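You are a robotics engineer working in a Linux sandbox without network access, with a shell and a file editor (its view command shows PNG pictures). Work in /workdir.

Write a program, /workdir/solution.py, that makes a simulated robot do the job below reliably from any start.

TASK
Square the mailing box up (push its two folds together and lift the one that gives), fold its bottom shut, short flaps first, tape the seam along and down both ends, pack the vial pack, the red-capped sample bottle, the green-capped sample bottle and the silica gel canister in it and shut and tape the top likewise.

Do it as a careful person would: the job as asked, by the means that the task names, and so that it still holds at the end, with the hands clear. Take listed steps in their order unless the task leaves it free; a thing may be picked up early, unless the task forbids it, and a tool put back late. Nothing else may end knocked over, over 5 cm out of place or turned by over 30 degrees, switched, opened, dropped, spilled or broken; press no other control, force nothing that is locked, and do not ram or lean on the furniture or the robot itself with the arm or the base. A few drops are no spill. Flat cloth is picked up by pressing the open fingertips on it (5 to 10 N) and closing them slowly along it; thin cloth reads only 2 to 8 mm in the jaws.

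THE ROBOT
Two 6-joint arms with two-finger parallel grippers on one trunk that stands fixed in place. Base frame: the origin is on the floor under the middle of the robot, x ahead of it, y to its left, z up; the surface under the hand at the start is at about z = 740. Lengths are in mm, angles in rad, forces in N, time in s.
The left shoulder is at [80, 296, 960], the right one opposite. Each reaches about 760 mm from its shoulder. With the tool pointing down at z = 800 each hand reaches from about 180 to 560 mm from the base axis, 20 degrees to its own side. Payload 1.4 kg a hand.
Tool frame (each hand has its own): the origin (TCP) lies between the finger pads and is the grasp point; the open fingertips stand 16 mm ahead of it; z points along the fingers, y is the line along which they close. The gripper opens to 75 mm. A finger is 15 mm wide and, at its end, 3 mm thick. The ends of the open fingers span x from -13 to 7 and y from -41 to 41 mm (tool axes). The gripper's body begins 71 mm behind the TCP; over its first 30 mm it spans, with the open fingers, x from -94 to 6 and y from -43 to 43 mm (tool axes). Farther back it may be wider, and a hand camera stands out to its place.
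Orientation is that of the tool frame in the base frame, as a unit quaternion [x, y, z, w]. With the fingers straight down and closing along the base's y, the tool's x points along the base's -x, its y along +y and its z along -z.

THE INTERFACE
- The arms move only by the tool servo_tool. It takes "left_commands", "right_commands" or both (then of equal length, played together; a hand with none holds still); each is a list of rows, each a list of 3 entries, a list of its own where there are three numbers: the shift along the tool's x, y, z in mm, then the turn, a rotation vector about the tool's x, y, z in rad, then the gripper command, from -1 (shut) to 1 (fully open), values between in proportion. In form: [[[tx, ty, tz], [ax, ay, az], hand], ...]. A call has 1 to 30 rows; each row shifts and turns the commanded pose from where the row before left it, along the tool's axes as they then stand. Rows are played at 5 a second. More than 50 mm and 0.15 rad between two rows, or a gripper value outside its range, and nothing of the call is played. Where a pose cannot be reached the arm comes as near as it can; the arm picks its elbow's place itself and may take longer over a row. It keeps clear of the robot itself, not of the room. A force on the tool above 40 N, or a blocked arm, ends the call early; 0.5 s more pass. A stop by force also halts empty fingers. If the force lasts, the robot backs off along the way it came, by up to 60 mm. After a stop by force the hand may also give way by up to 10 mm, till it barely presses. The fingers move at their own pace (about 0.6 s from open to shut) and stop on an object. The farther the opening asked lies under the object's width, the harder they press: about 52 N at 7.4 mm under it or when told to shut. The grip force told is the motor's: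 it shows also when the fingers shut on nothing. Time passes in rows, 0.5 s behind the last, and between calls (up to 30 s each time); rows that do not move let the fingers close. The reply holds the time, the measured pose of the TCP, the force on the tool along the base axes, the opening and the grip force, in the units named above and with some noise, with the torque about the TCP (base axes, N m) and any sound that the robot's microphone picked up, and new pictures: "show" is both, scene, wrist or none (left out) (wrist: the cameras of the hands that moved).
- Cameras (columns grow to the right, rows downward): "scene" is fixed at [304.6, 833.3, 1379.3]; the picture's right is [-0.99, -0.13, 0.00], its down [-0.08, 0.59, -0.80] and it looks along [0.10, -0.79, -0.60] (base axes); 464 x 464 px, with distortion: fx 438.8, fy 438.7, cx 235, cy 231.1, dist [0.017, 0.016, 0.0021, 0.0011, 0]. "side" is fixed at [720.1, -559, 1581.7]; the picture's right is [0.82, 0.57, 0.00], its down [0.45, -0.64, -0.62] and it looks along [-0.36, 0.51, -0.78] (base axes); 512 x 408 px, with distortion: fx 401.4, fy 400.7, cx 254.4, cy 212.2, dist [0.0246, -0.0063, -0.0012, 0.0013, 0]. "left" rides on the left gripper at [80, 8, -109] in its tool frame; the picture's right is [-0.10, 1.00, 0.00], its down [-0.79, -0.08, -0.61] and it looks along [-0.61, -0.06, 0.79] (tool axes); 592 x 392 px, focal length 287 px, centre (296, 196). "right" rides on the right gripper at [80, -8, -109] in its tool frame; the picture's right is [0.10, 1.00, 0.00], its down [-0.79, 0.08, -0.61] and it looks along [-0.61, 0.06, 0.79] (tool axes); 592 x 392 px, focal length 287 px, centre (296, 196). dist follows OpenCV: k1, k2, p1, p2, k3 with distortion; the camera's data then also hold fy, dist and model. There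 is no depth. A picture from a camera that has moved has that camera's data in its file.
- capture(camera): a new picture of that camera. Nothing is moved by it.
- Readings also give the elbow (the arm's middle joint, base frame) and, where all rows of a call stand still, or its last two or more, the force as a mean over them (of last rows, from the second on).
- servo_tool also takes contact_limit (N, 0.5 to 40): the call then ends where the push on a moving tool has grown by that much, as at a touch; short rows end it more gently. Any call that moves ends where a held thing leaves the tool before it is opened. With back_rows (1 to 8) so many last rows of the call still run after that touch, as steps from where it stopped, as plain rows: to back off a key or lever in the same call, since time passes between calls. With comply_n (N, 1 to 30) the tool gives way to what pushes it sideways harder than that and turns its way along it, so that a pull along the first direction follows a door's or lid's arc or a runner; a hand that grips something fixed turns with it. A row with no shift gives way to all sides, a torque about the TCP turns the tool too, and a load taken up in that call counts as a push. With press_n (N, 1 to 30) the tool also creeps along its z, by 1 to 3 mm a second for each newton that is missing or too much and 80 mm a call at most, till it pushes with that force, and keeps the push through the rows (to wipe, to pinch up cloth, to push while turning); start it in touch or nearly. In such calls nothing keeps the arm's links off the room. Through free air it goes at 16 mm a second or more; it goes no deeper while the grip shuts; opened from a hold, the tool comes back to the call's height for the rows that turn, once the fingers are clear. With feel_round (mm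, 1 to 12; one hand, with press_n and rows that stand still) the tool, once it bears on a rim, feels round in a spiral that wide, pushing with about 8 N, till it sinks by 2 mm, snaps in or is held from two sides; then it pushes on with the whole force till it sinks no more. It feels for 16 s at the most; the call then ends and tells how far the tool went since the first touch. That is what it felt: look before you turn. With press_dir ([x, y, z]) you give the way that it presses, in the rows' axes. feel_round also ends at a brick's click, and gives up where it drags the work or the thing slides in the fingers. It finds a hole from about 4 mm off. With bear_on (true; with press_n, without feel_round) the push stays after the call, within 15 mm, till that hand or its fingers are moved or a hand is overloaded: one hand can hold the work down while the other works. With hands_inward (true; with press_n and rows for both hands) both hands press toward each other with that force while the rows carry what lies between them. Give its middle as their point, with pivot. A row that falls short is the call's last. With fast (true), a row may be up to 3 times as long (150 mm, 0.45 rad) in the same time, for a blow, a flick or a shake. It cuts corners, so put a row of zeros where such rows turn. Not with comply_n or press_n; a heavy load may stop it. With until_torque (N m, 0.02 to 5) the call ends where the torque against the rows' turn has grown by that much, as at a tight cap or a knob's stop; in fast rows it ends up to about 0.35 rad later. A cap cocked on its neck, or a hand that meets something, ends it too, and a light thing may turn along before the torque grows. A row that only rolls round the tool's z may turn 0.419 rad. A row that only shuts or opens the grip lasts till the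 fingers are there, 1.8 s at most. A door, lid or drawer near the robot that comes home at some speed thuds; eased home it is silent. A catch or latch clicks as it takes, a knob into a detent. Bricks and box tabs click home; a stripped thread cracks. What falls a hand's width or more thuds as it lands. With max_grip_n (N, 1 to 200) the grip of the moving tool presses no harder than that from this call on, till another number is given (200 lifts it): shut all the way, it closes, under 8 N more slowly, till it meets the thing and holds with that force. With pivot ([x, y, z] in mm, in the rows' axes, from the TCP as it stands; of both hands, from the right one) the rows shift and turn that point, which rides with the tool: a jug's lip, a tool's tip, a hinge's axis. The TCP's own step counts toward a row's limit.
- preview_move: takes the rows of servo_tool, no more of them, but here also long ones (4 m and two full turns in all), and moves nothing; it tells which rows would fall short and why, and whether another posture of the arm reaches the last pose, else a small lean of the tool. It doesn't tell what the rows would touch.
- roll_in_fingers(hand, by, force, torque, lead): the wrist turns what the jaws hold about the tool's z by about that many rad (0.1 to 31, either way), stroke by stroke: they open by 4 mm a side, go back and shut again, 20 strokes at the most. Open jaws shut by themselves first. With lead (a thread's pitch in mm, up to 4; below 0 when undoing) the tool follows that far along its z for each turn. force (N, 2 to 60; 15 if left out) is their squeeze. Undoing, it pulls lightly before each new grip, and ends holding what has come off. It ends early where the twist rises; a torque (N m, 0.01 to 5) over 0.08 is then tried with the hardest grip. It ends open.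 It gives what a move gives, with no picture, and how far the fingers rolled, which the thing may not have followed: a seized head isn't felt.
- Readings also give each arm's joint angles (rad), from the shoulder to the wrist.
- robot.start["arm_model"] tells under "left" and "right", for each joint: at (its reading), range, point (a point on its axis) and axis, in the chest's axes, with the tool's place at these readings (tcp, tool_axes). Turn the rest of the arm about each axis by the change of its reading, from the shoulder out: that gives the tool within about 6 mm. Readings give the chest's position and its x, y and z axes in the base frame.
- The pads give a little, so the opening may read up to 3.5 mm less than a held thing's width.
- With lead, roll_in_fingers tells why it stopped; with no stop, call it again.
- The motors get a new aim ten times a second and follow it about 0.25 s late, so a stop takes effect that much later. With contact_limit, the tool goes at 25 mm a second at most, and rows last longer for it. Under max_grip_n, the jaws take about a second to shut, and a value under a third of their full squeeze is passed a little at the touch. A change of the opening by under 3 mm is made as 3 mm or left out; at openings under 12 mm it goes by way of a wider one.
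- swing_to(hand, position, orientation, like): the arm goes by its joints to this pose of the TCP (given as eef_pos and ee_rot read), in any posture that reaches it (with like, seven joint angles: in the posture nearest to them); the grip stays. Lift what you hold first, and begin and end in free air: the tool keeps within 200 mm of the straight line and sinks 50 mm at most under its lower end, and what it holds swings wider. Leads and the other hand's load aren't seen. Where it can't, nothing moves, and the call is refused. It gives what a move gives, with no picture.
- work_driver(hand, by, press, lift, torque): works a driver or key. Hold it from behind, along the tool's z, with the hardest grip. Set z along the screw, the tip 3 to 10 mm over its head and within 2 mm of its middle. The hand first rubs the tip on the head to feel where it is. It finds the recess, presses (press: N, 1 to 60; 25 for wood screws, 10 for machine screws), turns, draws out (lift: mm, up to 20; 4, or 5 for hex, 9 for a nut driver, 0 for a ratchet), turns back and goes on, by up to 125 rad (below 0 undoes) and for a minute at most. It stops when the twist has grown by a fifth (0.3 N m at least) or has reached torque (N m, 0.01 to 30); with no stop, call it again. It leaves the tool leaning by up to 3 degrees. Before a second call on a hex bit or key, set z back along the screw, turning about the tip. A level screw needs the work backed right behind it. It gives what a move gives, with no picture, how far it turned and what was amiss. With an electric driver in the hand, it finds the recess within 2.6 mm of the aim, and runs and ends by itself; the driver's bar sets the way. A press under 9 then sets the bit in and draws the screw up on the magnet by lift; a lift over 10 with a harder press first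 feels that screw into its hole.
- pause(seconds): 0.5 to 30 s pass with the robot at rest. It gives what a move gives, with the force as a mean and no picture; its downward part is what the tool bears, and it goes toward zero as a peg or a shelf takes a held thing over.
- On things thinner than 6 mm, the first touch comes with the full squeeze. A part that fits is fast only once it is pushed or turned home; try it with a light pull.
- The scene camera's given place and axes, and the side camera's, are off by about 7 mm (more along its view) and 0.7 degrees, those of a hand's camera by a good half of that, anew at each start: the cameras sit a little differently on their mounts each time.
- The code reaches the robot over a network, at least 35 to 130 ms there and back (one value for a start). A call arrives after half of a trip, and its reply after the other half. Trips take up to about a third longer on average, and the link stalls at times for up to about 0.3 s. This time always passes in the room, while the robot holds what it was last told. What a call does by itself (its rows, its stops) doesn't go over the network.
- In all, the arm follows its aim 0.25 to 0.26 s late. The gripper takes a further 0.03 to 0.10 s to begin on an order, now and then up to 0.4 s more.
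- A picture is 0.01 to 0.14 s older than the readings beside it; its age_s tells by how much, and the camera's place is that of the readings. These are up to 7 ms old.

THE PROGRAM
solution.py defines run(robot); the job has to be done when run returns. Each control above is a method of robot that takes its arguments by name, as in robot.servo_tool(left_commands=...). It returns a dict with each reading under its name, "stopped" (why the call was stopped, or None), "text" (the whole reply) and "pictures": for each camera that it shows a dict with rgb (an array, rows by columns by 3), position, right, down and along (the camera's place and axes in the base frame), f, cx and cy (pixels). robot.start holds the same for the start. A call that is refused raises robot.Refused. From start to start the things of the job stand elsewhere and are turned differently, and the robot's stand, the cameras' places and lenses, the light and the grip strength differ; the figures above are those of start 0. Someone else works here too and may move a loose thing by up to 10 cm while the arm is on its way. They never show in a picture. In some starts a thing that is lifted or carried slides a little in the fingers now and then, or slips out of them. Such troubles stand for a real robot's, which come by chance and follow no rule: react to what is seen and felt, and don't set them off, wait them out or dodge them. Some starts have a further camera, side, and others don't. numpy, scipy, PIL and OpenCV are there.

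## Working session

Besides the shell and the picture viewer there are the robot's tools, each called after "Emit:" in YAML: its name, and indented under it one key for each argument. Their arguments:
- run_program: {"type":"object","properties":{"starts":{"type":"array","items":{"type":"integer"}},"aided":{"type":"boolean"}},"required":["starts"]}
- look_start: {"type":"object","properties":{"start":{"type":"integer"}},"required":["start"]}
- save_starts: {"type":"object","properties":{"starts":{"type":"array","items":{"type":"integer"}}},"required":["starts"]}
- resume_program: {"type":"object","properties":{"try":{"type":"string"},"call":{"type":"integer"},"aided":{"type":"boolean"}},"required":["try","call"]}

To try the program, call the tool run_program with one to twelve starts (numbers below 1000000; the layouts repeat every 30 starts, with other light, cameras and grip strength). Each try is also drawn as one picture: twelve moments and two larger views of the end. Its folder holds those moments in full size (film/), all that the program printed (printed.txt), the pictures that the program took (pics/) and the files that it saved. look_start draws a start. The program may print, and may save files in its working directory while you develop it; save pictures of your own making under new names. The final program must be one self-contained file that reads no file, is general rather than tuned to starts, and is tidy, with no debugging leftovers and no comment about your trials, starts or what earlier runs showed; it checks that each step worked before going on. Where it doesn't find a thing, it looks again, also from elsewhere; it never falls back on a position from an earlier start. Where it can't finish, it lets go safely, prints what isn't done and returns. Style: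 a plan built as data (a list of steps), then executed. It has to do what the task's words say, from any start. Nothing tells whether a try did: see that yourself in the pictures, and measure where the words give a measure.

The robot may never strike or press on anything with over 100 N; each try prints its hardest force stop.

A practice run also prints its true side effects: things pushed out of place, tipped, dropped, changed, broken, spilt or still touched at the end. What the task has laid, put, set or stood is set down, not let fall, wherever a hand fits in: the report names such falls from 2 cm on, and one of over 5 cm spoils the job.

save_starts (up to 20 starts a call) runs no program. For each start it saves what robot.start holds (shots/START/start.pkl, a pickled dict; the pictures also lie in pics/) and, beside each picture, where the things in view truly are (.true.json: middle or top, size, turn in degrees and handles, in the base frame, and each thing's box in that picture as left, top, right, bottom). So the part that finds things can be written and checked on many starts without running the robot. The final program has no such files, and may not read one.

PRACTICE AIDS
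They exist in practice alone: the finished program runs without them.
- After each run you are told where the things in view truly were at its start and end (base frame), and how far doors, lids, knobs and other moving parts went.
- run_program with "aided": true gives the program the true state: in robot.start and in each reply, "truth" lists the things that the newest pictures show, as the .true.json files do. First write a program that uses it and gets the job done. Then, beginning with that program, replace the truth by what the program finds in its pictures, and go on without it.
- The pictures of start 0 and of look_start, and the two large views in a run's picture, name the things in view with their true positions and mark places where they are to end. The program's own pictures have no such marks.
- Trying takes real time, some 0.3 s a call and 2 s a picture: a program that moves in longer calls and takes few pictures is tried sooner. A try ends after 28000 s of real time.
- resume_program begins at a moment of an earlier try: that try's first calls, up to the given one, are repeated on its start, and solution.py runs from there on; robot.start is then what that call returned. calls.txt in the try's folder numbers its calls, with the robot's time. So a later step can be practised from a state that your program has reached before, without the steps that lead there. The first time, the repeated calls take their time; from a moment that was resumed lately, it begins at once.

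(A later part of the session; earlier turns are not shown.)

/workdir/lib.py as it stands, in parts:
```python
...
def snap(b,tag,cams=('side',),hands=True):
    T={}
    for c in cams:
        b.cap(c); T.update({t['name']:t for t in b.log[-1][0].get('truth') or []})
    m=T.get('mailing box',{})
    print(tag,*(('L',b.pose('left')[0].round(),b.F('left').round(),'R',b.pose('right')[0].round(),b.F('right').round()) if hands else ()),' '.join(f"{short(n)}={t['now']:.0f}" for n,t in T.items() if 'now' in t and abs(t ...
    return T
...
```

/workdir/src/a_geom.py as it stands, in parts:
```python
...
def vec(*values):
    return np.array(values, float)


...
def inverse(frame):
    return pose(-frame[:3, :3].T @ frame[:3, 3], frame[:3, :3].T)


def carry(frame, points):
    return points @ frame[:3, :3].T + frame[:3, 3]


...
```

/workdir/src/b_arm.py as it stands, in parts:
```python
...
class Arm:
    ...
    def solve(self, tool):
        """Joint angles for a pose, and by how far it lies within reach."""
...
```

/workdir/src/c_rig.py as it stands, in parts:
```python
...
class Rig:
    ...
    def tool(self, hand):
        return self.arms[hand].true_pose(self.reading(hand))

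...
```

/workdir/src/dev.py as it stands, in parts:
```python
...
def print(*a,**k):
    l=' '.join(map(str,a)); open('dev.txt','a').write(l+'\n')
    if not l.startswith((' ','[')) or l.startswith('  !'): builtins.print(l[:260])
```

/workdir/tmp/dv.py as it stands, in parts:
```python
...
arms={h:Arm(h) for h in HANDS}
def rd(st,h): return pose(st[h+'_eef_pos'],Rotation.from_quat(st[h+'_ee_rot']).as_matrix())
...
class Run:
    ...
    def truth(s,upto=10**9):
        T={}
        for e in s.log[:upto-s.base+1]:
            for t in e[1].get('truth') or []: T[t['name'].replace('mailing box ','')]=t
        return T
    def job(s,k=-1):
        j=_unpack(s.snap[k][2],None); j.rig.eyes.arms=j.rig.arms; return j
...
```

Emit:
run_program:
  starts: [0,3,13,22,7,9]
  aided: true

```text
start 0: the program ran to its end; ended at 869 s after 421 calls; force stops 0; side effects: post raw was dropped, not set down; red-capped sample bottle was let fall 24 cm into its place; picture: runs/076_start0/film.png
truly, at the start (base frame, mm): mailing box middle [427.0, 32.0, 742.0], turned -87.0 degrees; vial pack middle [358.0, 258.0, 759.0], turned -87.0 degrees; mailing box inside top [383.0, 30.0, 828.0], turned -87.0 degrees; red-capped sample bottle middle [301.0, -331.0, 775.0], turned -74.0 degrees; green-capped sample bottle middle [554.0, 244.0, 775.0], turned 61.0 degrees; silica gel canister middle [598.0, 375.0, 761.0], turned -93.0 degrees; mailing box back bottom flap middle [341.0, -142.0, 752.0], turned to 0.0 degrees (shut 90.0, open 0.0); mailing box right bottom flap middle [347.0, -177.0, 745.0], turned to -0.0 degrees (shut 90.0, open 0.0); mailing box back wall middle [435.0, -138.0, 752.0], turned to 178.0 degrees (shut 90.0, open 0.0); mailing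 box right wall middle [437.0, -173.0, 745.0], turned to 2.0 degrees (shut 90.0, open 0.0); mailing box front bottom flap middle [333.0, 28.0, 742.0], turned to 0.0 degrees (shut 90.0, open 0.0); mailing box left bottom flap middle [336.0, 63.0, 749.0], turned to 0.0 degrees (shut 90.0, open 0.0); mailing box left wall middle [426.0, 67.0, 749.0], turned to 2.0 degrees (shut 90.0, open 0.0); mailing box back top flap middle [529.0, -133.0, 752.0], turned to 0.0 degrees (shut 90.0, open 0.0); mailing box right top flap middle [527.0, -169.0, 745.0], turned to -0.0 degrees (shut 90.0, open 0.0); mailing box front top flap middle [521.0, 36.0, 742.0], turned to 0.0 degrees (shut 90.0, open 0.0)
truly, at the end (base frame, mm): mailing box middle [493.0, 29.0, 792.0], turned -71.0 degrees; vial pack middle [469.0, 12.0, 765.0], turned -69.0 degrees; red-capped sample bottle middle [377.0, -1.0, 762.0], turned -77.0 degrees; green-capped sample bottle middle [411.0, 72.0, 766.0], turned 172.0 degrees; silica gel canister middle [389.0, -39.0, 767.0], turned -158.0 degrees; mailing box back top flap middle [330.0, -33.0, 886.0], turned to -0.2 degrees (shut 90.0, open 0.0); mailing box left top flap middle [388.0, 74.0, 849.0], turned to 77.5 degrees (shut 90.0, open 0.0); mailing box right top flap middle [436.0, -77.0, 840.0], turned to 89.0 degrees (shut 90.0, open 0.0); mailing box left wall middle [373.0, 114.0, 792.0], turned to 87.9 degrees (shut 90.0, open 0.0); mailing box front top flap middle [495.0, 29.0, 886.0], turned to -2.6 degrees (shut 90.0, open 0.0); mailing box right wall middle [451.0, -117.0, 792.0], turned to 87.9 degrees (shut 90.0, open 0.0); mailing box back wall middle [331.0, -32.0, 792.0], turned to 92.1 degrees (shut 90.0, open 0.0); mailing box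 left bottom flap middle [388.0, 73.0, 745.0], turned to 89.7 degrees (shut 90.0, open 0.0); mailing box right bottom flap middle [436.0, -77.0, 745.0], turned to 89.7 degrees (shut 90.0, open 0.0); mailing box back bottom flap middle [371.0, -19.0, 742.0], turned to 90.0 degrees (shut 90.0, open 0.0); blue tape gun middle [476.0, -459.0, 769.0], turned 70.0 degrees
truly, parts that move: mailing box back bottom flap turns from 90 (shut) to 0 (open) degrees: 0 at the start, -16.3 to 90.3 on the way, 90 at the end; mailing box right bottom flap turns from 90 (shut) to 0 (open) degrees: -0 at the start, -0 to 150.2 on the way, 89.7 at the end; mailing box back wall turns from 90 (shut) to 0 (open) degrees: 178 at the start, 45 to 178 on the way, 92.1 at the end; mailing box right wall turns from 90 (shut) to 0 (open) degrees: 2 at the start, 2 to 135 on the way, 87.9 at the end; mailing box front bottom flap turns from 90 (shut) to 0 (open) degrees: 0 at the start, -0.5 to 90.3 on the way, 90 at the end; mailing box left bottom flap turns from 90 (shut) to 0 (open) degrees: 0 at the start, 0 to 152.5 on the way, 89.7 at the end; mailing box left wall turns from 90 (shut) to 0 (open) degrees: 2 at the start, 2 to 135 on the way, 87.9 at the end; mailing box back top flap turns from 90 (shut) to 0 (open) degrees: 0 at the start, -0.2 to 0.9 on the way, -0.2 at the end
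top: fold the short flaps: a short flap did not go all the way down
real 2141 s 67 pics

start 3: the program ran to its end; ended at 916 s after 443 calls; force stops 0; side effects: post carton front top is still touched; post raw was dropped, not set down; red-capped sample bottle was let fall 22 cm into its place; picture: runs/076_start3/film.png
truly, at the start (base frame, mm): mailing box middle [347.0, 38.0, 742.0], turned -87.0 degrees; vial pack middle [280.0, 279.0, 759.0], turned 114.0 degrees; mailing box inside top [302.0, 35.0, 828.0], turned -87.0 degrees; red-capped sample bottle middle [366.0, -313.0, 775.0], turned -150.0 degrees; green-capped sample bottle middle [546.0, -62.0, 775.0], turned -119.0 degrees; silica gel canister middle [607.0, 71.0, 761.0], turned 92.0 degrees; mailing box back bottom flap middle [261.0, -137.0, 752.0], turned to 0.0 degrees (shut 90.0, open 0.0); mailing box back wall middle [355.0, -132.0, 752.0], turned to 178.0 degrees (shut 90.0, open 0.0); mailing box front bottom flap middle [253.0, 33.0, 742.0], turned to 0.0 degrees (shut 90.0, open 0.0); mailing box left bottom flap middle [255.0, 68.0, 749.0], turned to 0.0 degrees (shut 90.0, open 0.0); mailing box left wall middle [345.0, 73.0, 749.0], turned to 2.0 degrees (shut 90.0, open 0.0); mailing box back top flap middle [449.0, -128.0, 752.0], turned to 0.0 degrees (shut 90.0, open 0.0); mailing box right top flap middle [447.0, -163.0, 745.0], turned to -0.0 degrees (shut 90.0, open 0.0); mailing box left top flap middle [435.0, 77.0, 749.0], turned to 0.0 degrees (shut 90.0, open 0.0); mailing box front top flap middle [441.0, 42.0, 742.0], turned to 0.0 degrees (shut 90.0, open 0.0)
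truly, at the end (base frame, mm): mailing box middle [491.0, -49.0, 792.0], turned -50.0 degrees; vial pack middle [457.0, -84.0, 764.0], turned 130.0 degrees; red-capped sample bottle middle [397.0, 2.0, 766.0], turned -49.0 degrees; green-capped sample bottle middle [412.0, -96.0, 780.0], turned -65.0 degrees; silica gel canister middle [413.0, -147.0, 767.0], turned 65.0 degrees; mailing box left top flap middle [377.0, -45.0, 840.0], turned to 89.5 degrees (shut 90.0, open 0.0); mailing box left wall middle [348.0, -12.0, 792.0], turned to 87.8 degrees (shut 90.0, open 0.0); mailing box front top flap middle [459.0, -74.0, 858.0], turned to 69.5 degrees (shut 90.0, open 0.0); mailing box left bottom flap middle [377.0, -45.0, 745.0], turned to 89.7 degrees (shut 90.0, open 0.0); mailing box front bottom flap middle [457.0, -76.0, 742.0], turned to 90.0 degrees (shut 90.0, open 0.0); mailing box back top flap middle [360.0, -165.0, 886.0], turned to -1.3 degrees (shut 90.0, open 0.0); mailing box back wall middle [361.0, -164.0, 792.0], turned to 92.2 degrees (shut 90.0, open 0.0); mailing box back bottom flap middle [394.0, -136.0, 742.0], turned to 90.0 degrees (shut 90.0, open 0.0); mailing box right top flap middle [475.0, -168.0, 837.0], turned to 92.7 degrees (shut 90.0, open 0.0); mailing box right bottom flap middle [475.0, -168.0, 745.0], turned to 89.7 degrees (shut 90.0, open 0.0); mailing box right wall middle [503.0, -200.0, 792.0], turned to 87.8 degrees (shut 90.0, open 0.0)
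truly, parts that move: mailing box back bottom flap turns from 90 (shut) to 0 (open) degrees: 0 at the start, -15.9 to 90.3 on the way, 90 at the end; mailing box back wall turns from 90 (shut) to 0 (open) degrees: 178 at the start, 45 to 178 on the way, 92.2 at the end; mailing box front bottom flap turns from 90 (shut) to 0 (open) degrees: 0 at the start, -2.3 to 90.3 on the way, 90 at the end; mailing box left bottom flap turns from 90 (shut) to 0 (open) degrees: 0 at the start, 0 to 155.5 on the way, 89.7 at the end; mailing box left wall turns from 90 (shut) to 0 (open) degrees: 2 at the start, 2 to 135 on the way, 87.8 at the end; mailing box back top flap turns from 90 (shut) to 0 (open) degrees: 0 at the start, -1.4 to 0.7 on the way, -1.3 at the end; mailing box right top flap turns from 90 (shut) to 0 (open) degrees: -0 at the start, -2.2 to 152.8 on the way, 92.7 at the end; mailing box left top flap turns from 90 (shut) to 0 (open) degrees: 0 at the start, 0 to 147.1 on the way, 89.5 at the end
top: fold the far long flap: a move was cut short (out of reach)
real 2258 s 68 pics

start 13: the program ran to its end; ended at 935 s after 461 calls; force stops 0; side effects: post carton front top is still touched; post done was dropped, not set down; post raw was dropped, not set down; green-capped sample bottle was let fall 23 cm into its place; picture: runs/076_start13/film.png
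truly, at the start (base frame, mm): mailing box middle [441.0, 11.0, 742.0], turned -3.0 degrees; vial pack middle [380.0, 309.0, 759.0], turned -81.0 degrees; mailing box inside top [438.0, -34.0, 828.0], turned -3.0 degrees; red-capped sample bottle middle [495.0, -197.0, 775.0], turned 66.0 degrees; green-capped sample bottle middle [311.0, 257.0, 775.0], turned -93.0 degrees; silica gel canister middle [421.0, 194.0, 761.0], turned 66.0 degrees; mailing box left top flap middle [411.0, 103.0, 749.0], turned to 0.0 degrees (shut 90.0, open 0.0); mailing box left bottom flap middle [401.0, -77.0, 749.0], turned to 0.0 degrees (shut 90.0, open 0.0); mailing box left wall middle [406.0, 13.0, 749.0], turned to 2.0 degrees (shut 90.0, open 0.0); mailing box front top flap middle [447.0, 104.0, 742.0], turned to 0.0 degrees (shut 90.0, open 0.0); mailing box front bottom flap middle [436.0, -83.0, 742.0], turned to 0.0 degrees (shut 90.0, open 0.0); mailing box back top flap middle [616.0, 94.0, 752.0], turned to 0.0 degrees (shut 90.0, open 0.0); mailing box back bottom flap middle [605.0, -93.0, 752.0], turned to 0.0 degrees (shut 90.0, open 0.0); mailing box back wall middle [611.0, 1.0, 752.0], turned to 178.0 degrees (shut 90.0, open 0.0); mailing box right top flap middle [651.0, 88.0, 745.0], turned to -0.0 degrees (shut 90.0, open 0.0); mailing box right bottom flap middle [640.0, -91.0, 745.0], turned to -0.0 degrees (shut 90.0, open 0.0)
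truly, at the end (base frame, mm): mailing box middle [494.0, -51.0, 792.0], turned -51.0 degrees; vial pack middle [466.0, -81.0, 764.0], turned -48.0 degrees; mailing box inside top [427.0, -106.0, 748.0], turned -51.0 degrees; green-capped sample bottle middle [389.0, -111.0, 762.0], turned 131.0 degrees; silica gel canister middle [418.0, -147.0, 771.0], turned 34.0 degrees; mailing box left top flap middle [380.0, -47.0, 839.0], turned to 90.1 degrees (shut 90.0, open 0.0); mailing box left wall middle [352.0, -15.0, 792.0], turned to 87.9 degrees (shut 90.0, open 0.0); mailing box front top flap middle [463.0, -77.0, 857.0], turned to 70.8 degrees (shut 90.0, open 0.0); mailing box left bottom flap middle [380.0, -47.0, 745.0], turned to 89.7 degrees (shut 90.0, open 0.0); mailing box front bottom flap middle [461.0, -79.0, 742.0], turned to 90.0 degrees (shut 90.0, open 0.0); mailing box back top flap middle [364.0, -166.0, 886.0], turned to -0.5 degrees (shut 90.0, open 0.0); mailing box back wall middle [364.0, -166.0, 792.0], turned to 92.1 degrees (shut 90.0, open 0.0); mailing box right top flap middle [478.0, -170.0, 840.0], turned to 89.6 degrees (shut 90.0, open 0.0); mailing box right bottom flap middle [478.0, -170.0, 745.0], turned to 89.7 degrees (shut 90.0, open 0.0); mailing box right wall middle [506.0, -203.0, 792.0], turned to 87.9 degrees (shut 90.0, open 0.0); blue tape gun middle [472.0, -462.0, 769.0], turned 70.0 degrees
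truly, parts that move: mailing box left top flap turns from 90 (shut) to 0 (open) degrees: 0 at the start, 0 to 148.3 on the way, 90.1 at the end; mailing box left bottom flap turns from 90 (shut) to 0 (open) degrees: 0 at the start, 0 to 155.2 on the way, 89.7 at the end; mailing box left wall turns from 90 (shut) to 0 (open) degrees: 2 at the start, 2 to 135 on the way, 87.9 at the end; mailing box front top flap turns from 90 (shut) to 0 (open) degrees: 0 at the start, -15.6 to 70.8 on the way, 70.8 at the end; mailing box front bottom flap turns from 90 (shut) to 0 (open) degrees: 0 at the start, -1.1 to 90.4 on the way, 90 at the end; mailing box back top flap turns from 90 (shut) to 0 (open) degrees: 0 at the start, -0.5 to 1 on the way, -0.5 at the end; mailing box back bottom flap turns from 90 (shut) to 0 (open) degrees: 0 at the start, -15.8 to 90.3 on the way, 90 at the end; mailing box back wall turns from 90 (shut) to 0 (open) degrees: 178 at the start, 45 to 178 on the way, 92.1 at the end
top: fold the far long flap: a move was cut short (out of reach)
real 2346 s 74 pics

start 22: the program ran to its end; ended at 843 s after 414 calls; force stops 0; side effects: post carton front top is still touched; post raw was dropped, not set down; picture: runs/076_start22/film.png
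truly, at the start (base frame, mm): mailing box middle [458.0, 144.0, 742.0], turned -86.0 degrees; vial pack middle [572.0, 382.0, 759.0], turned 10.0 degrees; mailing box inside top [414.0, 141.0, 828.0], turned -86.0 degrees; red-capped sample bottle middle [357.0, -192.0, 775.0], turned 11.0 degrees; green-capped sample bottle middle [359.0, 326.0, 775.0], turned -171.0 degrees; silica gel canister middle [475.0, 359.0, 761.0], turned -99.0 degrees; mailing box back bottom flap middle [376.0, -32.0, 752.0], turned to 0.0 degrees (shut 90.0, open 0.0); mailing box right bottom flap middle [383.0, -67.0, 745.0], turned to -0.0 degrees (shut 90.0, open 0.0); mailing box front bottom flap middle [364.0, 137.0, 742.0], turned to 0.0 degrees (shut 90.0, open 0.0); mailing box left bottom flap middle [366.0, 173.0, 749.0], turned to 0.0 degrees (shut 90.0, open 0.0); mailing box back wall middle [470.0, -25.0, 752.0], turned to 178.0 degrees (shut 90.0, open 0.0); mailing box right wall middle [472.0, -61.0, 745.0], turned to 2.0 degrees (shut 90.0, open 0.0); mailing box left wall middle [456.0, 179.0, 749.0], turned to 2.0 degrees (shut 90.0, open 0.0); mailing box back top flap middle [563.0, -19.0, 752.0], turned to 0.0 degrees (shut 90.0, open 0.0); mailing box right top flap middle [562.0, -54.0, 745.0], turned to -0.0 degrees (shut 90.0, open 0.0); mailing box front top flap middle [552.0, 150.0, 742.0], turned to 0.0 degrees (shut 90.0, open 0.0)
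truly, at the end (base frame, mm): mailing box middle [497.0, -47.0, 792.0], turned -51.0 degrees; vial pack middle [461.0, -80.0, 766.0], turned -53.0 degrees; mailing box inside top [430.0, -102.0, 748.0], turned -51.0 degrees; red-capped sample bottle middle [531.0, -152.0, 766.0], turned -50.0 degrees; green-capped sample bottle middle [420.0, -95.0, 778.0], turned 135.0 degrees; silica gel canister middle [422.0, -141.0, 767.0], turned -158.0 degrees; mailing box left top flap middle [383.0, -42.0, 834.0], turned to 97.0 degrees (shut 90.0, open 0.0); mailing box left wall middle [355.0, -10.0, 792.0], turned to 87.8 degrees (shut 90.0, open 0.0); mailing box front top flap middle [466.0, -73.0, 858.0], turned to 69.9 degrees (shut 90.0, open 0.0); mailing box left bottom flap middle [383.0, -42.0, 745.0], turned to 89.7 degrees (shut 90.0, open 0.0); mailing box front bottom flap middle [464.0, -74.0, 742.0], turned to 90.0 degrees (shut 90.0, open 0.0); mailing box back top flap middle [366.0, -162.0, 886.0], turned to -0.7 degrees (shut 90.0, open 0.0); mailing box back wall middle [367.0, -162.0, 793.0], turned to 92.2 degrees (shut 90.0, open 0.0); mailing box back bottom flap middle [400.0, -134.0, 742.0], turned to 90.0 degrees (shut 90.0, open 0.0); mailing box right top flap middle [481.0, -166.0, 839.0], turned to 90.2 degrees (shut 90.0, open 0.0); mailing box right bottom flap middle [481.0, -166.0, 745.0], turned to 89.7 degrees (shut 90.0, open 0.0)
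truly, parts that move: mailing box back bottom flap turns from 90 (shut) to 0 (open) degrees: 0 at the start, -15.2 to 90.3 on the way, 90 at the end; mailing box right bottom flap turns from 90 (shut) to 0 (open) degrees: -0 at the start, -0 to 152 on the way, 89.7 at the end; mailing box front bottom flap turns from 90 (shut) to 0 (open) degrees: 0 at the start, -1.5 to 90.4 on the way, 90 at the end; mailing box left bottom flap turns from 90 (shut) to 0 (open) degrees: 0 at the start, 0 to 155.9 on the way, 89.7 at the end; mailing box back wall turns from 90 (shut) to 0 (open) degrees: 178 at the start, 45 to 178 on the way, 92.2 at the end; mailing box right wall turns from 90 (shut) to 0 (open) degrees: 2 at the start, 2 to 135 on the way, 87.8 at the end; mailing box left wall turns from 90 (shut) to 0 (open) degrees: 2 at the start, 2 to 135 on the way, 87.8 at the end; mailing box back top flap turns from 90 (shut) to 0 (open) degrees: 0 at the start, -0.7 to 5.3 on the way, -0.7 at the end
top: fold the far long flap: a move was cut short (out of reach)
real 2133 s 69 pics

start 7: the program ran to its end; ended at 917 s after 453 calls; force stops 0; side effects: post carton front top is still touched; post raw was dropped, not set down; red-capped sample bottle was let fall 22 cm into its place; picture: runs/076_start7/film.png
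truly, at the start (base frame, mm): mailing box middle [460.0, 5.0, 742.0], turned -90.0 degrees; vial pack middle [518.0, 297.0, 759.0], turned -129.0 degrees; mailing box inside top [415.0, 5.0, 828.0], turned -90.0 degrees; red-capped sample bottle middle [343.0, -321.0, 775.0], turned -113.0 degrees; green-capped sample bottle middle [592.0, 208.0, 775.0], turned 61.0 degrees; silica gel canister middle [486.0, 182.0, 761.0], turned -143.0 degrees; mailing box front bottom flap middle [366.0, 5.0, 742.0], turned to 0.0 degrees (shut 90.0, open 0.0); mailing box left bottom flap middle [370.0, 40.0, 749.0], turned to 0.0 degrees (shut 90.0, open 0.0); mailing box back bottom flap middle [366.0, -165.0, 752.0], turned to 0.0 degrees (shut 90.0, open 0.0); mailing box right bottom flap middle [370.0, -200.0, 745.0], turned to -0.0 degrees (shut 90.0, open 0.0); mailing box left wall middle [460.0, 40.0, 749.0], turned to 2.0 degrees (shut 90.0, open 0.0); mailing box back wall middle [460.0, -165.0, 752.0], turned to 178.0 degrees (shut 90.0, open 0.0); mailing box right wall middle [460.0, -200.0, 745.0], turned to 2.0 degrees (shut 90.0, open 0.0); mailing box left top flap middle [550.0, 40.0, 749.0], turned to 0.0 degrees (shut 90.0, open 0.0); mailing box front top flap middle [554.0, 5.0, 742.0], turned to 0.0 degrees (shut 90.0, open 0.0); mailing box back top flap middle [554.0, -165.0, 752.0], turned to 0.0 degrees (shut 90.0, open 0.0)
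truly, at the end (base frame, mm): mailing box middle [496.0, -40.0, 792.0], turned -51.0 degrees; vial pack middle [465.0, -71.0, 766.0], turned 127.0 degrees; mailing box inside top [429.0, -95.0, 748.0], turned -51.0 degrees; red-capped sample bottle middle [479.0, -80.0, 804.0], turned 132.0 degrees; green-capped sample bottle middle [417.0, -87.0, 778.0], turned 21.0 degrees; silica gel canister middle [422.0, -134.0, 767.0], turned -179.0 degrees; mailing box left top flap middle [382.0, -36.0, 836.0], turned to 93.9 degrees (shut 90.0, open 0.0); mailing box left wall middle [353.0, -4.0, 792.0], turned to 87.9 degrees (shut 90.0, open 0.0); mailing box front top flap middle [465.0, -66.0, 858.0], turned to 70.3 degrees (shut 90.0, open 0.0); mailing box front bottom flap middle [463.0, -68.0, 742.0], turned to 90.0 degrees (shut 90.0, open 0.0); mailing box back top flap middle [366.0, -155.0, 886.0], turned to 0.1 degrees (shut 90.0, open 0.0); mailing box back wall middle [366.0, -155.0, 792.0], turned to 92.1 degrees (shut 90.0, open 0.0); mailing box back bottom flap middle [399.0, -128.0, 742.0], turned to 90.0 degrees (shut 90.0, open 0.0); mailing box right top flap middle [480.0, -159.0, 840.0], turned to 89.4 degrees (shut 90.0, open 0.0); mailing box right bottom flap middle [480.0, -159.0, 745.0], turned to 89.7 degrees (shut 90.0, open 0.0); mailing box right wall middle [508.0, -192.0, 792.0], turned to 87.9 degrees (shut 90.0, open 0.0)
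truly, parts that move: mailing box front bottom flap turns from 90 (shut) to 0 (open) degrees: 0 at the start, -1.1 to 90.4 on the way, 90 at the end; mailing box left bottom flap turns from 90 (shut) to 0 (open) degrees: 0 at the start, 0 to 155.1 on the way, 89.7 at the end; mailing box back bottom flap turns from 90 (shut) to 0 (open) degrees: 0 at the start, -15.5 to 90.4 on the way, 90 at the end; mailing box right bottom flap turns from 90 (shut) to 0 (open) degrees: -0 at the start, -0 to 152.8 on the way, 89.7 at the end; mailing box left wall turns from 90 (shut) to 0 (open) degrees: 2 at the start, 2 to 135 on the way, 87.9 at the end; mailing box back wall turns from 90 (shut) to 0 (open) degrees: 178 at the start, 45 to 178 on the way, 92.1 at the end; mailing box right wall turns from 90 (shut) to 0 (open) degrees: 2 at the start, 2 to 135 on the way, 87.9 at the end; mailing box left top flap turns from 90 (shut) to 0 (open) degrees: 0 at the start, 0 to 154.3 on the way, 93.9 at the end
top: fold the far long flap: a move was cut short (out of reach)
real 2084 s 70 pics

start 9: the program ran to its end; ended at 691 s after 336 calls; force stops 0; side effects: none; picture: runs/076_start9/film.png
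truly, at the start (base frame, mm): mailing box middle [361.0, 100.0, 742.0], turned -74.0 degrees; vial pack middle [440.0, 321.0, 759.0], turned 20.0 degrees; mailing box inside top [318.0, 87.0, 828.0], turned -74.0 degrees; red-capped sample bottle middle [315.0, -251.0, 775.0], turned 160.0 degrees; green-capped sample bottle middle [551.0, 281.0, 775.0], turned 3.0 degrees; silica gel canister middle [327.0, 369.0, 761.0], turned -86.0 degrees; mailing box back bottom flap middle [317.0, -89.0, 752.0], turned to 0.0 degrees (shut 90.0, open 0.0); mailing box front bottom flap middle [271.0, 74.0, 742.0], turned to 0.0 degrees (shut 90.0, open 0.0); mailing box left bottom flap middle [265.0, 109.0, 749.0], turned to 0.0 degrees (shut 90.0, open 0.0); mailing box back wall middle [407.0, -64.0, 752.0], turned to 178.0 degrees (shut 90.0, open 0.0); mailing box left wall middle [351.0, 133.0, 749.0], turned to 2.0 degrees (shut 90.0, open 0.0); mailing box left top flap middle [438.0, 158.0, 749.0], turned to 0.0 degrees (shut 90.0, open 0.0); mailing box front top flap middle [451.0, 125.0, 742.0], turned to 0.0 degrees (shut 90.0, open 0.0); mailing box back top flap middle [498.0, -38.0, 752.0], turned to 0.0 degrees (shut 90.0, open 0.0)
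truly, at the end (base frame, mm): mailing box middle [490.0, 24.0, 792.0], turned -70.0 degrees; vial pack middle [468.0, 10.0, 765.0], turned -68.0 degrees; red-capped sample bottle middle [432.0, -15.0, 778.0], turned -97.0 degrees; green-capped sample bottle middle [535.0, 358.0, 775.0], turned 6.0 degrees; silica gel canister middle [327.0, 369.0, 761.0], turned -86.0 degrees; mailing box left wall middle [367.0, 105.0, 793.0], turned to 87.8 degrees (shut 90.0, open 0.0); mailing box left top flap middle [367.0, 105.0, 883.0], turned to 0.3 degrees (shut 90.0, open 0.0); mailing box front top flap middle [492.0, 25.0, 886.0], turned to -3.0 degrees (shut 90.0, open 0.0); mailing box left bottom flap middle [384.0, 66.0, 746.0], turned to 90.7 degrees (shut 90.0, open 0.0); mailing box back top flap middle [330.0, -42.0, 887.0], turned to 0.6 degrees (shut 90.0, open 0.0); mailing box right top flap middle [452.0, -123.0, 883.0], turned to 0.5 degrees (shut 90.0, open 0.0); mailing box front bottom flap middle [449.0, 9.0, 742.0], turned to 89.9 degrees (shut 90.0, open 0.0); packing leaflet middle [712.0, -4.0, 873.0], turned -89.0 degrees; mailing box right wall middle [452.0, -123.0, 793.0], turned to 87.8 degrees (shut 90.0, open 0.0); mailing box back wall middle [329.0, -42.0, 793.0], turned to 92.2 degrees (shut 90.0, open 0.0); mailing box back bottom flap middle [370.0, -27.0, 742.0], turned to 90.1 degrees (shut 90.0, open 0.0)
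truly, parts that move: mailing box back bottom flap turns from 90 (shut) to 0 (open) degrees: 0 at the start, -15.5 to 90.3 on the way, 90.1 at the end; mailing box front bottom flap turns from 90 (shut) to 0 (open) degrees: 0 at the start, -1.9 to 90.1 on the way, 89.9 at the end; mailing box left bottom flap turns from 90 (shut) to 0 (open) degrees: 0 at the start, 0 to 155.4 on the way, 90.7 at the end; mailing box back wall turns from 90 (shut) to 0 (open) degrees: 178 at the start, 45 to 178 on the way, 92.2 at the end; mailing box left wall turns from 90 (shut) to 0 (open) degrees: 2 at the start, 2 to 135 on the way, 87.8 at the end; mailing box left top flap turns from 90 (shut) to 0 (open) degrees: 0 at the start, 0 to 0.3 on the way, 0.3 at the end; mailing box front top flap turns from 90 (shut) to 0 (open) degrees: 0 at the start, -16.5 to 1.2 on the way, -3 at the end; mailing box back top flap turns from 90 (shut) to 0 (open) degrees: 0 at the start, 0 to 5.4 on the way, 0.6 at the end
pack the green-capped sample bottle: the fingers missed the green-capped sample bottle
real 1593 s 53 pics
```

```bash
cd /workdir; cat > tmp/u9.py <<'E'
exec(open('tmp/dv.py').read())
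import sys
r,step,name,h=sys.argv[1:5]
R=Run(r); ks=[i for i,s in enumerate(R.snap) if s[1] and step in s[1]]; k=ks[0]; j=R.job(k)
for n in range(R.snap[k][0]+1,(R.snap[k+1][0] if k+1<len(R.snap) else R.base+len(R.log)-1)+1):
    c,e,aim=R.log[n-R.base]
    if 'left_eef_pos' not in e: continue
    j.rig.reply=e; t=[t for t in R.truth(n).values() if name in t['name']][0]; tool=j.rig.tool(h)
    print(n,c[:5],tool[:3,3].round(),'lean%3.0f'%np.degrees(np.arccos(-tool[2,2])),'w%.1f g%.0f'%(e[h+'_width'],e[h+'_grip_force']),'obj',vec(*t['centre']),'rel',carry(inverse(tool),vec(*t['centre'])).round(),'tilt',t.get('tilt'),[l for l in e['text'].split('\n') if l.startswith('heard')] or '',e['stopped'] or '')
E
python3 tmp/u9.py 76:0 "pack the red" red right | tail -18; python3 tmp/u9.py 76:22 "pack the red" red right | tail -18 | head -10;  python3 tmp/u9.py 76:9 "pack the green" green left
```

```text
339 servo [ 331. -585.  848.] lean  0 w57.0 g0 obj [ 335. -588.  775.] rel [-5.  0. 73.] tilt 0  
340 servo [ 332. -585.  846.] lean  0 w57.0 g0 obj [ 335. -588.  775.] rel [-5. -0. 71.] tilt 0  
341 servo [ 334. -586.  811.] lean  0 w57.0 g0 obj [ 335. -588.  775.] rel [-2. -1. 36.] tilt 0  
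342 servo [ 334. -586.  813.] lean  0 w27.2 g15 obj [ 336. -588.  775.] rel [-3.  0. 38.] tilt 0  
343 servo [ 332. -584.  915.] lean  1 w27.2 g14 obj [ 335. -587.  877.] rel [-5. -0. 38.] tilt 1  
344 servo [ 332. -583. 1020.] lean 11 w27.2 g15 obj [ 339. -592.  984.] rel [-4. -1. 38.] tilt 10  
345 servo [ 439.  -16. 1038.] lean 18 w27.2 g15 obj [ 442.   -7. 1007.] rel [-4.  4. 32.] tilt 18  
346 servo [440. -14. 920.] lean  2 w27.2 g14 obj [436.  -9. 887.] rel [-6.  3. 33.] tilt 3  
347 servo [441. -13. 901.] lean  1 w27.2 g14 obj [436.  -8. 868.] rel [-6.  3. 33.] tilt 1  
348 servo [440. -14. 894.] lean  0 w27.2 g14 obj [434.  -9. 862.] rel [-7.  3. 32.] tilt 1  
349 servo [440. -14. 859.] lean  1 w27.2 g15 obj [434.  -9. 826.] rel [-7.  3. 33.] tilt 1  
350 servo [438. -13. 850.] lean  1 w27.2 g15 obj [433.  -9. 818.] rel [-5.  4. 32.] tilt 1  
351 servo [439. -13. 849.] lean  0 w27.2 g15 obj [434.  -8. 818.] rel [-6.  3. 31.] tilt 2  
352 servo [440. -12. 848.] lean  0 w27.2 g14 obj [434.  -8. 818.] rel [-6.  4. 30.] tilt 2  
353 servo [440. -11. 847.] lean  0 w27.2 g15 obj [435.  -8. 818.] rel [-5.  4. 29.] tilt 3  
354 servo [450.  -9. 822.] lean  2 w37.2 g5 obj [445.  -3. 818.] rel [-7.  3.  4.] tilt 4  
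355 servo [ 441.  -14. 1016.] lean 13 w37.2 g5 obj [ 436.  -10. 1011.] rel [-5.  4.  5.] tilt 13  
356 servo [ 296. -231. 1095.] lean 42 w75.0 g0 obj [386.  -7. 762.] rel [ -7. -41. 409.] tilt 90 ['heard: thud'] 
318 servo [ 329. -501.  848.] lean  0 w56.9 g0 obj [ 331. -502.  775.] rel [-2.  0. 73.] tilt 0  
319 servo [ 328. -499.  844.] lean  0 w56.9 g0 obj [ 331. -502.  775.] rel [-4. -1. 69.] tilt 0  
320 servo [ 328. -500.  810.] lean  0 w56.9 g0 obj [ 331. -502.  775.] rel [-4. -0. 35.] tilt 0  
321 servo [ 328. -499.  811.] lean  0 w27.4 g16 obj [ 330. -505.  775.] rel [-6. -4. 36.] tilt 0  
322 servo [ 328. -498.  915.] lean  1 w27.4 g16 obj [ 331. -506.  878.] rel [-7. -5. 37.] tilt 1  
323 servo [ 328. -500. 1021.] lean  8 w27.4 g16 obj [ 335. -510.  986.] rel [-6. -4. 36.] tilt 8  
324 servo [ 455.  -14. 1031.] lean 19 w27.4 g16 obj [460.  -6. 999.] rel [-3.  3. 33.] tilt 19  
325 servo [453. -16. 913.] lean  5 w27.4 g16 obj [450.  -9. 879.] rel [-7.  3. 34.] tilt 6  
326 servo [452. -15. 892.] lean  3 w27.4 g16 obj [449. -10. 858.] rel [-5.  3. 34.] tilt 3  
327 servo [457. -12. 893.] lean  4 w27.4 g16 obj [454.  -7. 859.] rel [-6.  3. 34.] tilt 4  
327 servo [547. 279. 981.] lean 10 w75.0 g0 obj [551. 281. 775.] rel [  3. -33. 204.] tilt 0  
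328 servo [549. 278. 888.] lean  0 w75.0 g0 obj [551. 281. 775.] rel [  3.   2. 113.] tilt 0  
330 servo [552. 279. 877.] lean  0 w60.0 g0 obj [551. 281. 775.] rel [  2.  -2. 102.] tilt 0  
331 servo [554. 278. 851.] lean  1 w57.0 g0 obj [535. 358. 775.] rel [ 79. -23.  75.] tilt 0  
332 servo [552. 279. 842.] lean  0 w57.0 g0 obj [535. 358. 775.] rel [ 78. -20.  67.] tilt 0  
333 servo [554. 278. 845.] lean  0 w57.0 g0 obj [535. 358. 775.] rel [ 79. -23.  70.] tilt 0  
334 servo [554. 279. 811.] lean  0 w57.0 g0 obj [535. 358. 775.] rel [ 78. -22.  36.] tilt 0  
335 servo [553. 279. 807.] lean  0 w0.0 g0 obj [535. 358. 775.] rel [ 78. -22.  32.] tilt 0  
336 servo [553. 279. 807.] lean  0 w74.8 g0 obj [535. 358. 775.] rel [ 78. -21.  32.] tilt 0  
```

```bash
cd /workdir && cat > tmp/u10.py <<'E'
exec(open('tmp/dv.py').read())
for s in (3,22,7):
    R=Run(f'76:{s}'); c,e,aim=R.log[-1]; print([l for l in e['text'].split('\n') if 'reach' in l], np.degrees(arms['left'].solve(aim['left'])[0]), np.degrees(arms['left'].solve(rd(e,'left'))[0]), aim['left'][:3,3], aim['left'][:3,:3].round(2).tolist())
E
python3 tmp/u10.py; for s in 0 3 13 22 7 9; do echo "== $s"; grep -v "^  " runs/076_start$s/dev.txt | grep -E "span|lane|n[0-9]+ |reached|tape the|tip it|stand it|square" | cut -c1-175 | sed 's/np.float64//g; s/box \[.*err/err/'; done
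```

```text
== 0
[116 t207] span -26 err[-3. -3.  0.] 0.4 lw=42
[117 t211] span -148 err[-3. -5.  2.] 0.4 lw=106
[126 t235] square the box up err[-2. -1.  0.] 0.5 lw=91
[137 t259] stand it bottom up err[-4.  3. -0.] -0.3 lw=89
[149 t280] n9 {'left': 102, 'right': 104} err[-4. -1. -0.] 1.7 rbf=103 lbf=100 lw=88
[151 t294] reached {'left': 158, 'right': 154} err[-4. -1. -0.] 1.7 rbf=150 lbf=152 lw=88
[222 t460] lane -8.7 seam -0.5 -0.010 roller 8.0 50 err[-3.  2. -0.] -0.4 bbf=89 rbf=91 fbf=90 lbf=93 lw=88
[273 t570] bottom: tape the seam err[-3. -3. -0.] 0.0 bbf=90 rbf=91 fbf=90 lbf=93 lw=88
[295 t622] tip it onto its side err[-3.  3. -0.] -0.5 bbf=90 rbf=90 fbf=90 lbf=91 lw=88
[307 t645] stand it on its bottom err[-3.  1. -0.] -0.3 bbf=90 rbf=90 fbf=90 lbf=90 lw=88
[416 t846] n9 {'left': 88, 'right': 86} err[-4. -2. -0.] -1.2 bbf=90 rbf=90 fbf=90 lbf=90 lw=88 rtf=84 ltf=86
[418 t860] reached {'left': 130, 'right': 152} err[-4. -2. -0.] -1.2 bbf=90 rbf=90 fbf=90 lbf=90 lw=88 rtf=146 ltf=128
== 3
[126 t228] span -25 err[-3. -4.  0.] 0.2 lw=41
[127 t232] span -145 err[-2. -5.  2.] 0.2 lw=106
[136 t256] square the box up err[-1. -2.  0.] -0.3 lw=92
[147 t280] stand it bottom up err[-4. -0. -0.] 0.5 lw=86
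[159 t302] n9 {'left': 104, 'right': 100} err[ -2. -14.  -0.] 4.5 bbf=-3 lbf=102 lw=88 rbf=100
[161 t316] reached {'left': 156, 'right': 154} err[ -2. -14.  -0.] 4.5 bbf=-3 lbf=156 lw=88 rbf=147
[233 t486] lane -7.2 seam 0.5 -0.000 roller 8.0 48 err[-2.  2. -0.] 0.3 bbf=90 fbf=90 lbf=94 lw=88 rbf=90
[285 t598] bottom: tape the seam err[-2.  2. -0.] -0.4 bbf=90 fbf=90 lbf=94 lw=88 rbf=90
[306 t644] tip it onto its side err[-1.  1. -0.] 0.6 bbf=90 fbf=90 lbf=92 lw=88 rbf=90
[317 t670] stand it on its bottom err[-2. -2. -0.] 0.9 bbf=90 fbf=90 lbf=91 lw=88 rbf=90
[428 t873] n9 {'left': 102, 'right': 98} err[ 0. -2. -0.] -0.9 bbf=90 fbf=90 lbf=90 lw=88 rtf=97 ltf=100 rbf=90
[430 t888] reached {'left': 152, 'right': 158} err[ 0. -2. -0.] -0.9 bbf=90 fbf=90 lbf=90 lw=88 rtf=153 ltf=147 rbf=90
== 13
[152 t268] span -24 err[-0. -7.  0.] 0.2 lw=42
[153 t272] span -147 err[-0. -8.  2.] 0.2 lw=106
[162 t295] square the box up err[ 1. -3.  0.] 0.2 lw=92
[172 t319] stand it bottom up err[ 0. -2. -0.] -0.0 lw=87
[184 t340] n9 {'left': 106, 'right': 100} err[ 1. -9. -0.] 2.0 lbf=104 lw=88 rbf=100
[186 t354] reached {'left': 160, 'right': 156} err[ 1. -9. -0.] 2.0 lbf=155 lw=88 rbf=150
[255 t519] lane -2.5 seam 0.0 -0.000 roller 2.2 41 err[ 1. -2. -0.] -0.0 lbf=94 lw=88 fbf=90 bbf=90 rbf=91
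[306 t630] bottom: tape the seam err[ 2. -3. -0.] -0.4 lbf=94 lw=88 fbf=90 bbf=90 rbf=91
[326 t674] tip it onto its side err[ 1. -4. -0.] 0.2 lbf=92 lw=88 fbf=90 bbf=90 rbf=90
[337 t698] stand it on its bottom err[ 3. -5. -0.] 0.1 lbf=90 lw=88 fbf=90 bbf=90 rbf=90
[445 t892] n9 {'left': 106, 'right': 102} err[ 1. -6. -0.] -2.0 ltf=103 lbf=90 lw=88 fbf=90 bbf=90 rtf=101 rbf=90
[447 t906] reached {'left': 156, 'right': 150} err[ 1. -6. -0.] -2.0 ltf=148 lbf=90 lw=88 fbf=90 bbf=90 rtf=148 rbf=90
== 22
[96 t171] span -24 err[-0. -4.  0.] 0.1 lw=41
[97 t175] span -143 err[ 1. -5.  1.] 0.1 lw=105
[106 t199] square the box up err[-1. -3.  0.] -0.6 lw=92
[117 t222] stand it bottom up err[-2. -4. -0.] 0.0 lw=86
[129 t244] n9 {'left': 106, 'right': 104} err[ -1. -10.  -0.] 2.0 rbf=104 lbf=104 lw=88
[131 t257] reached {'left': 158, 'right': 158} err[ -1. -10.  -0.] 2.0 rbf=152 lbf=156 lw=88
[203 t424] lane -6.5 seam -1.0 -0.000 roller 6.8 49 err[-2.  1. -0.] 0.1 bbf=90 rbf=92 fbf=90 lbf=95 lw=88
[254 t531] bottom: tape the seam err[ 0. -2. -0.] -0.7 bbf=90 rbf=92 fbf=90 lbf=95 lw=88
[274 t576] tip it onto its side err[-1. -1. -0.] 0.1 bbf=90 rbf=90 fbf=90 lbf=93 lw=88
[285 t599] stand it on its bottom err[ 0. -1. -0.] -0.2 bbf=90 rbf=90 fbf=90 lbf=91 lw=88
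[400 t801] n9 {'left': 104, 'right': 104} err[-0. -3. -0.] -2.1 bbf=90 rbf=90 fbf=90 lbf=90 lw=88 rtf=104 ltf=102
[402 t815] reached {'left': 166, 'right': 152} err[-0. -3. -0.] -2.1 bbf=90 rbf=90 fbf=90 lbf=90 lw=88 rtf=148 ltf=159
== 7
[129 t218] span -23 err[-5.  3.  0.] 0.1 lw=41
[130 t222] span -147 err[-5.  1.  2.] 0.1 lw=107
[139 t245] square the box up err[-0.  4.  0.] 0.2 lw=92
[152 t269] stand it bottom up err[-4.  3. -0.] -0.2 lw=86
[164 t306] n9 {'left': 104, 'right': 106} err[-2. -2. -0.] 1.8 lbf=103 rbf=107 lw=88
[166 t319] reached {'left': 160, 'right': 156} err[-2. -2. -0.] 1.8 lbf=155 rbf=153 lw=88
[237 t490] lane -6.4 seam 2.0 -0.005 roller 7.2 47 err[-3.  5. -0.] 0.1 fbf=90 lbf=94 bbf=90 rbf=93 lw=88
[288 t597] bottom: tape the seam err[-3.  0. -0.] -0.9 fbf=90 lbf=94 bbf=90 rbf=93 lw=88
[318 t657] tip it onto its side err[-2.  2. -0.] 0.2 fbf=90 lbf=92 bbf=90 rbf=91 lw=88
[329 t682] stand it on its bottom err[-1.  1. -0.] -0.3 fbf=90 lbf=90 bbf=90 rbf=90 lw=88
[439 t875] n9 {'left': 102, 'right': 94} err[-2.  2. -0.] -0.8 fbf=90 lbf=90 bbf=90 rbf=90 lw=88 ltf=100 rtf=96
[441 t889] reached {'left': 162, 'right': 152} err[-2.  2. -0.] -0.8 fbf=90 lbf=90 bbf=90 rbf=90 lw=88 ltf=154 rtf=149
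== 9
[97 t164] span -24 err[-3.  3.  0.] 0.7 lw=41
[98 t168] span -143 err[-3.  2.  2.] 0.7 lw=105
[107 t191] square the box up err[-1.  5.  0.] 0.1 lw=91
[117 t214] stand it bottom up err[-3.  6. -0.] -0.3 bbf=-3 lw=86
[129 t235] n9 {'left': 104, 'right': 102} err[-2. -5. -0.] 3.7 bbf=-3 lbf=102 lw=88 rbf=101
[131 t249] reached {'left': 160, 'right': 154} err[-2. -5. -0.] 3.7 bbf=-3 lbf=155 lw=88 rbf=150
[201 t414] lane -8.6 seam 3.0 -0.015 roller 13.2 33 err[-2.  6. -0.] -0.6 bbf=90 fbf=90 lbf=95 lw=88 rbf=91
[251 t520] bottom: tape the seam err[-1.  4. -0.] -0.5 bbf=90 fbf=90 lbf=95 lw=88 rbf=91
[267 t561] tip it onto its side err[-1.  3. -0.] -0.3 bbf=90 fbf=90 lbf=92 lw=88 rbf=90
[277 t583] stand it on its bottom err[-2.  4.  0.] -0.4 bbf=90 fbf=90 lbf=91 lw=88 rbf=90
```

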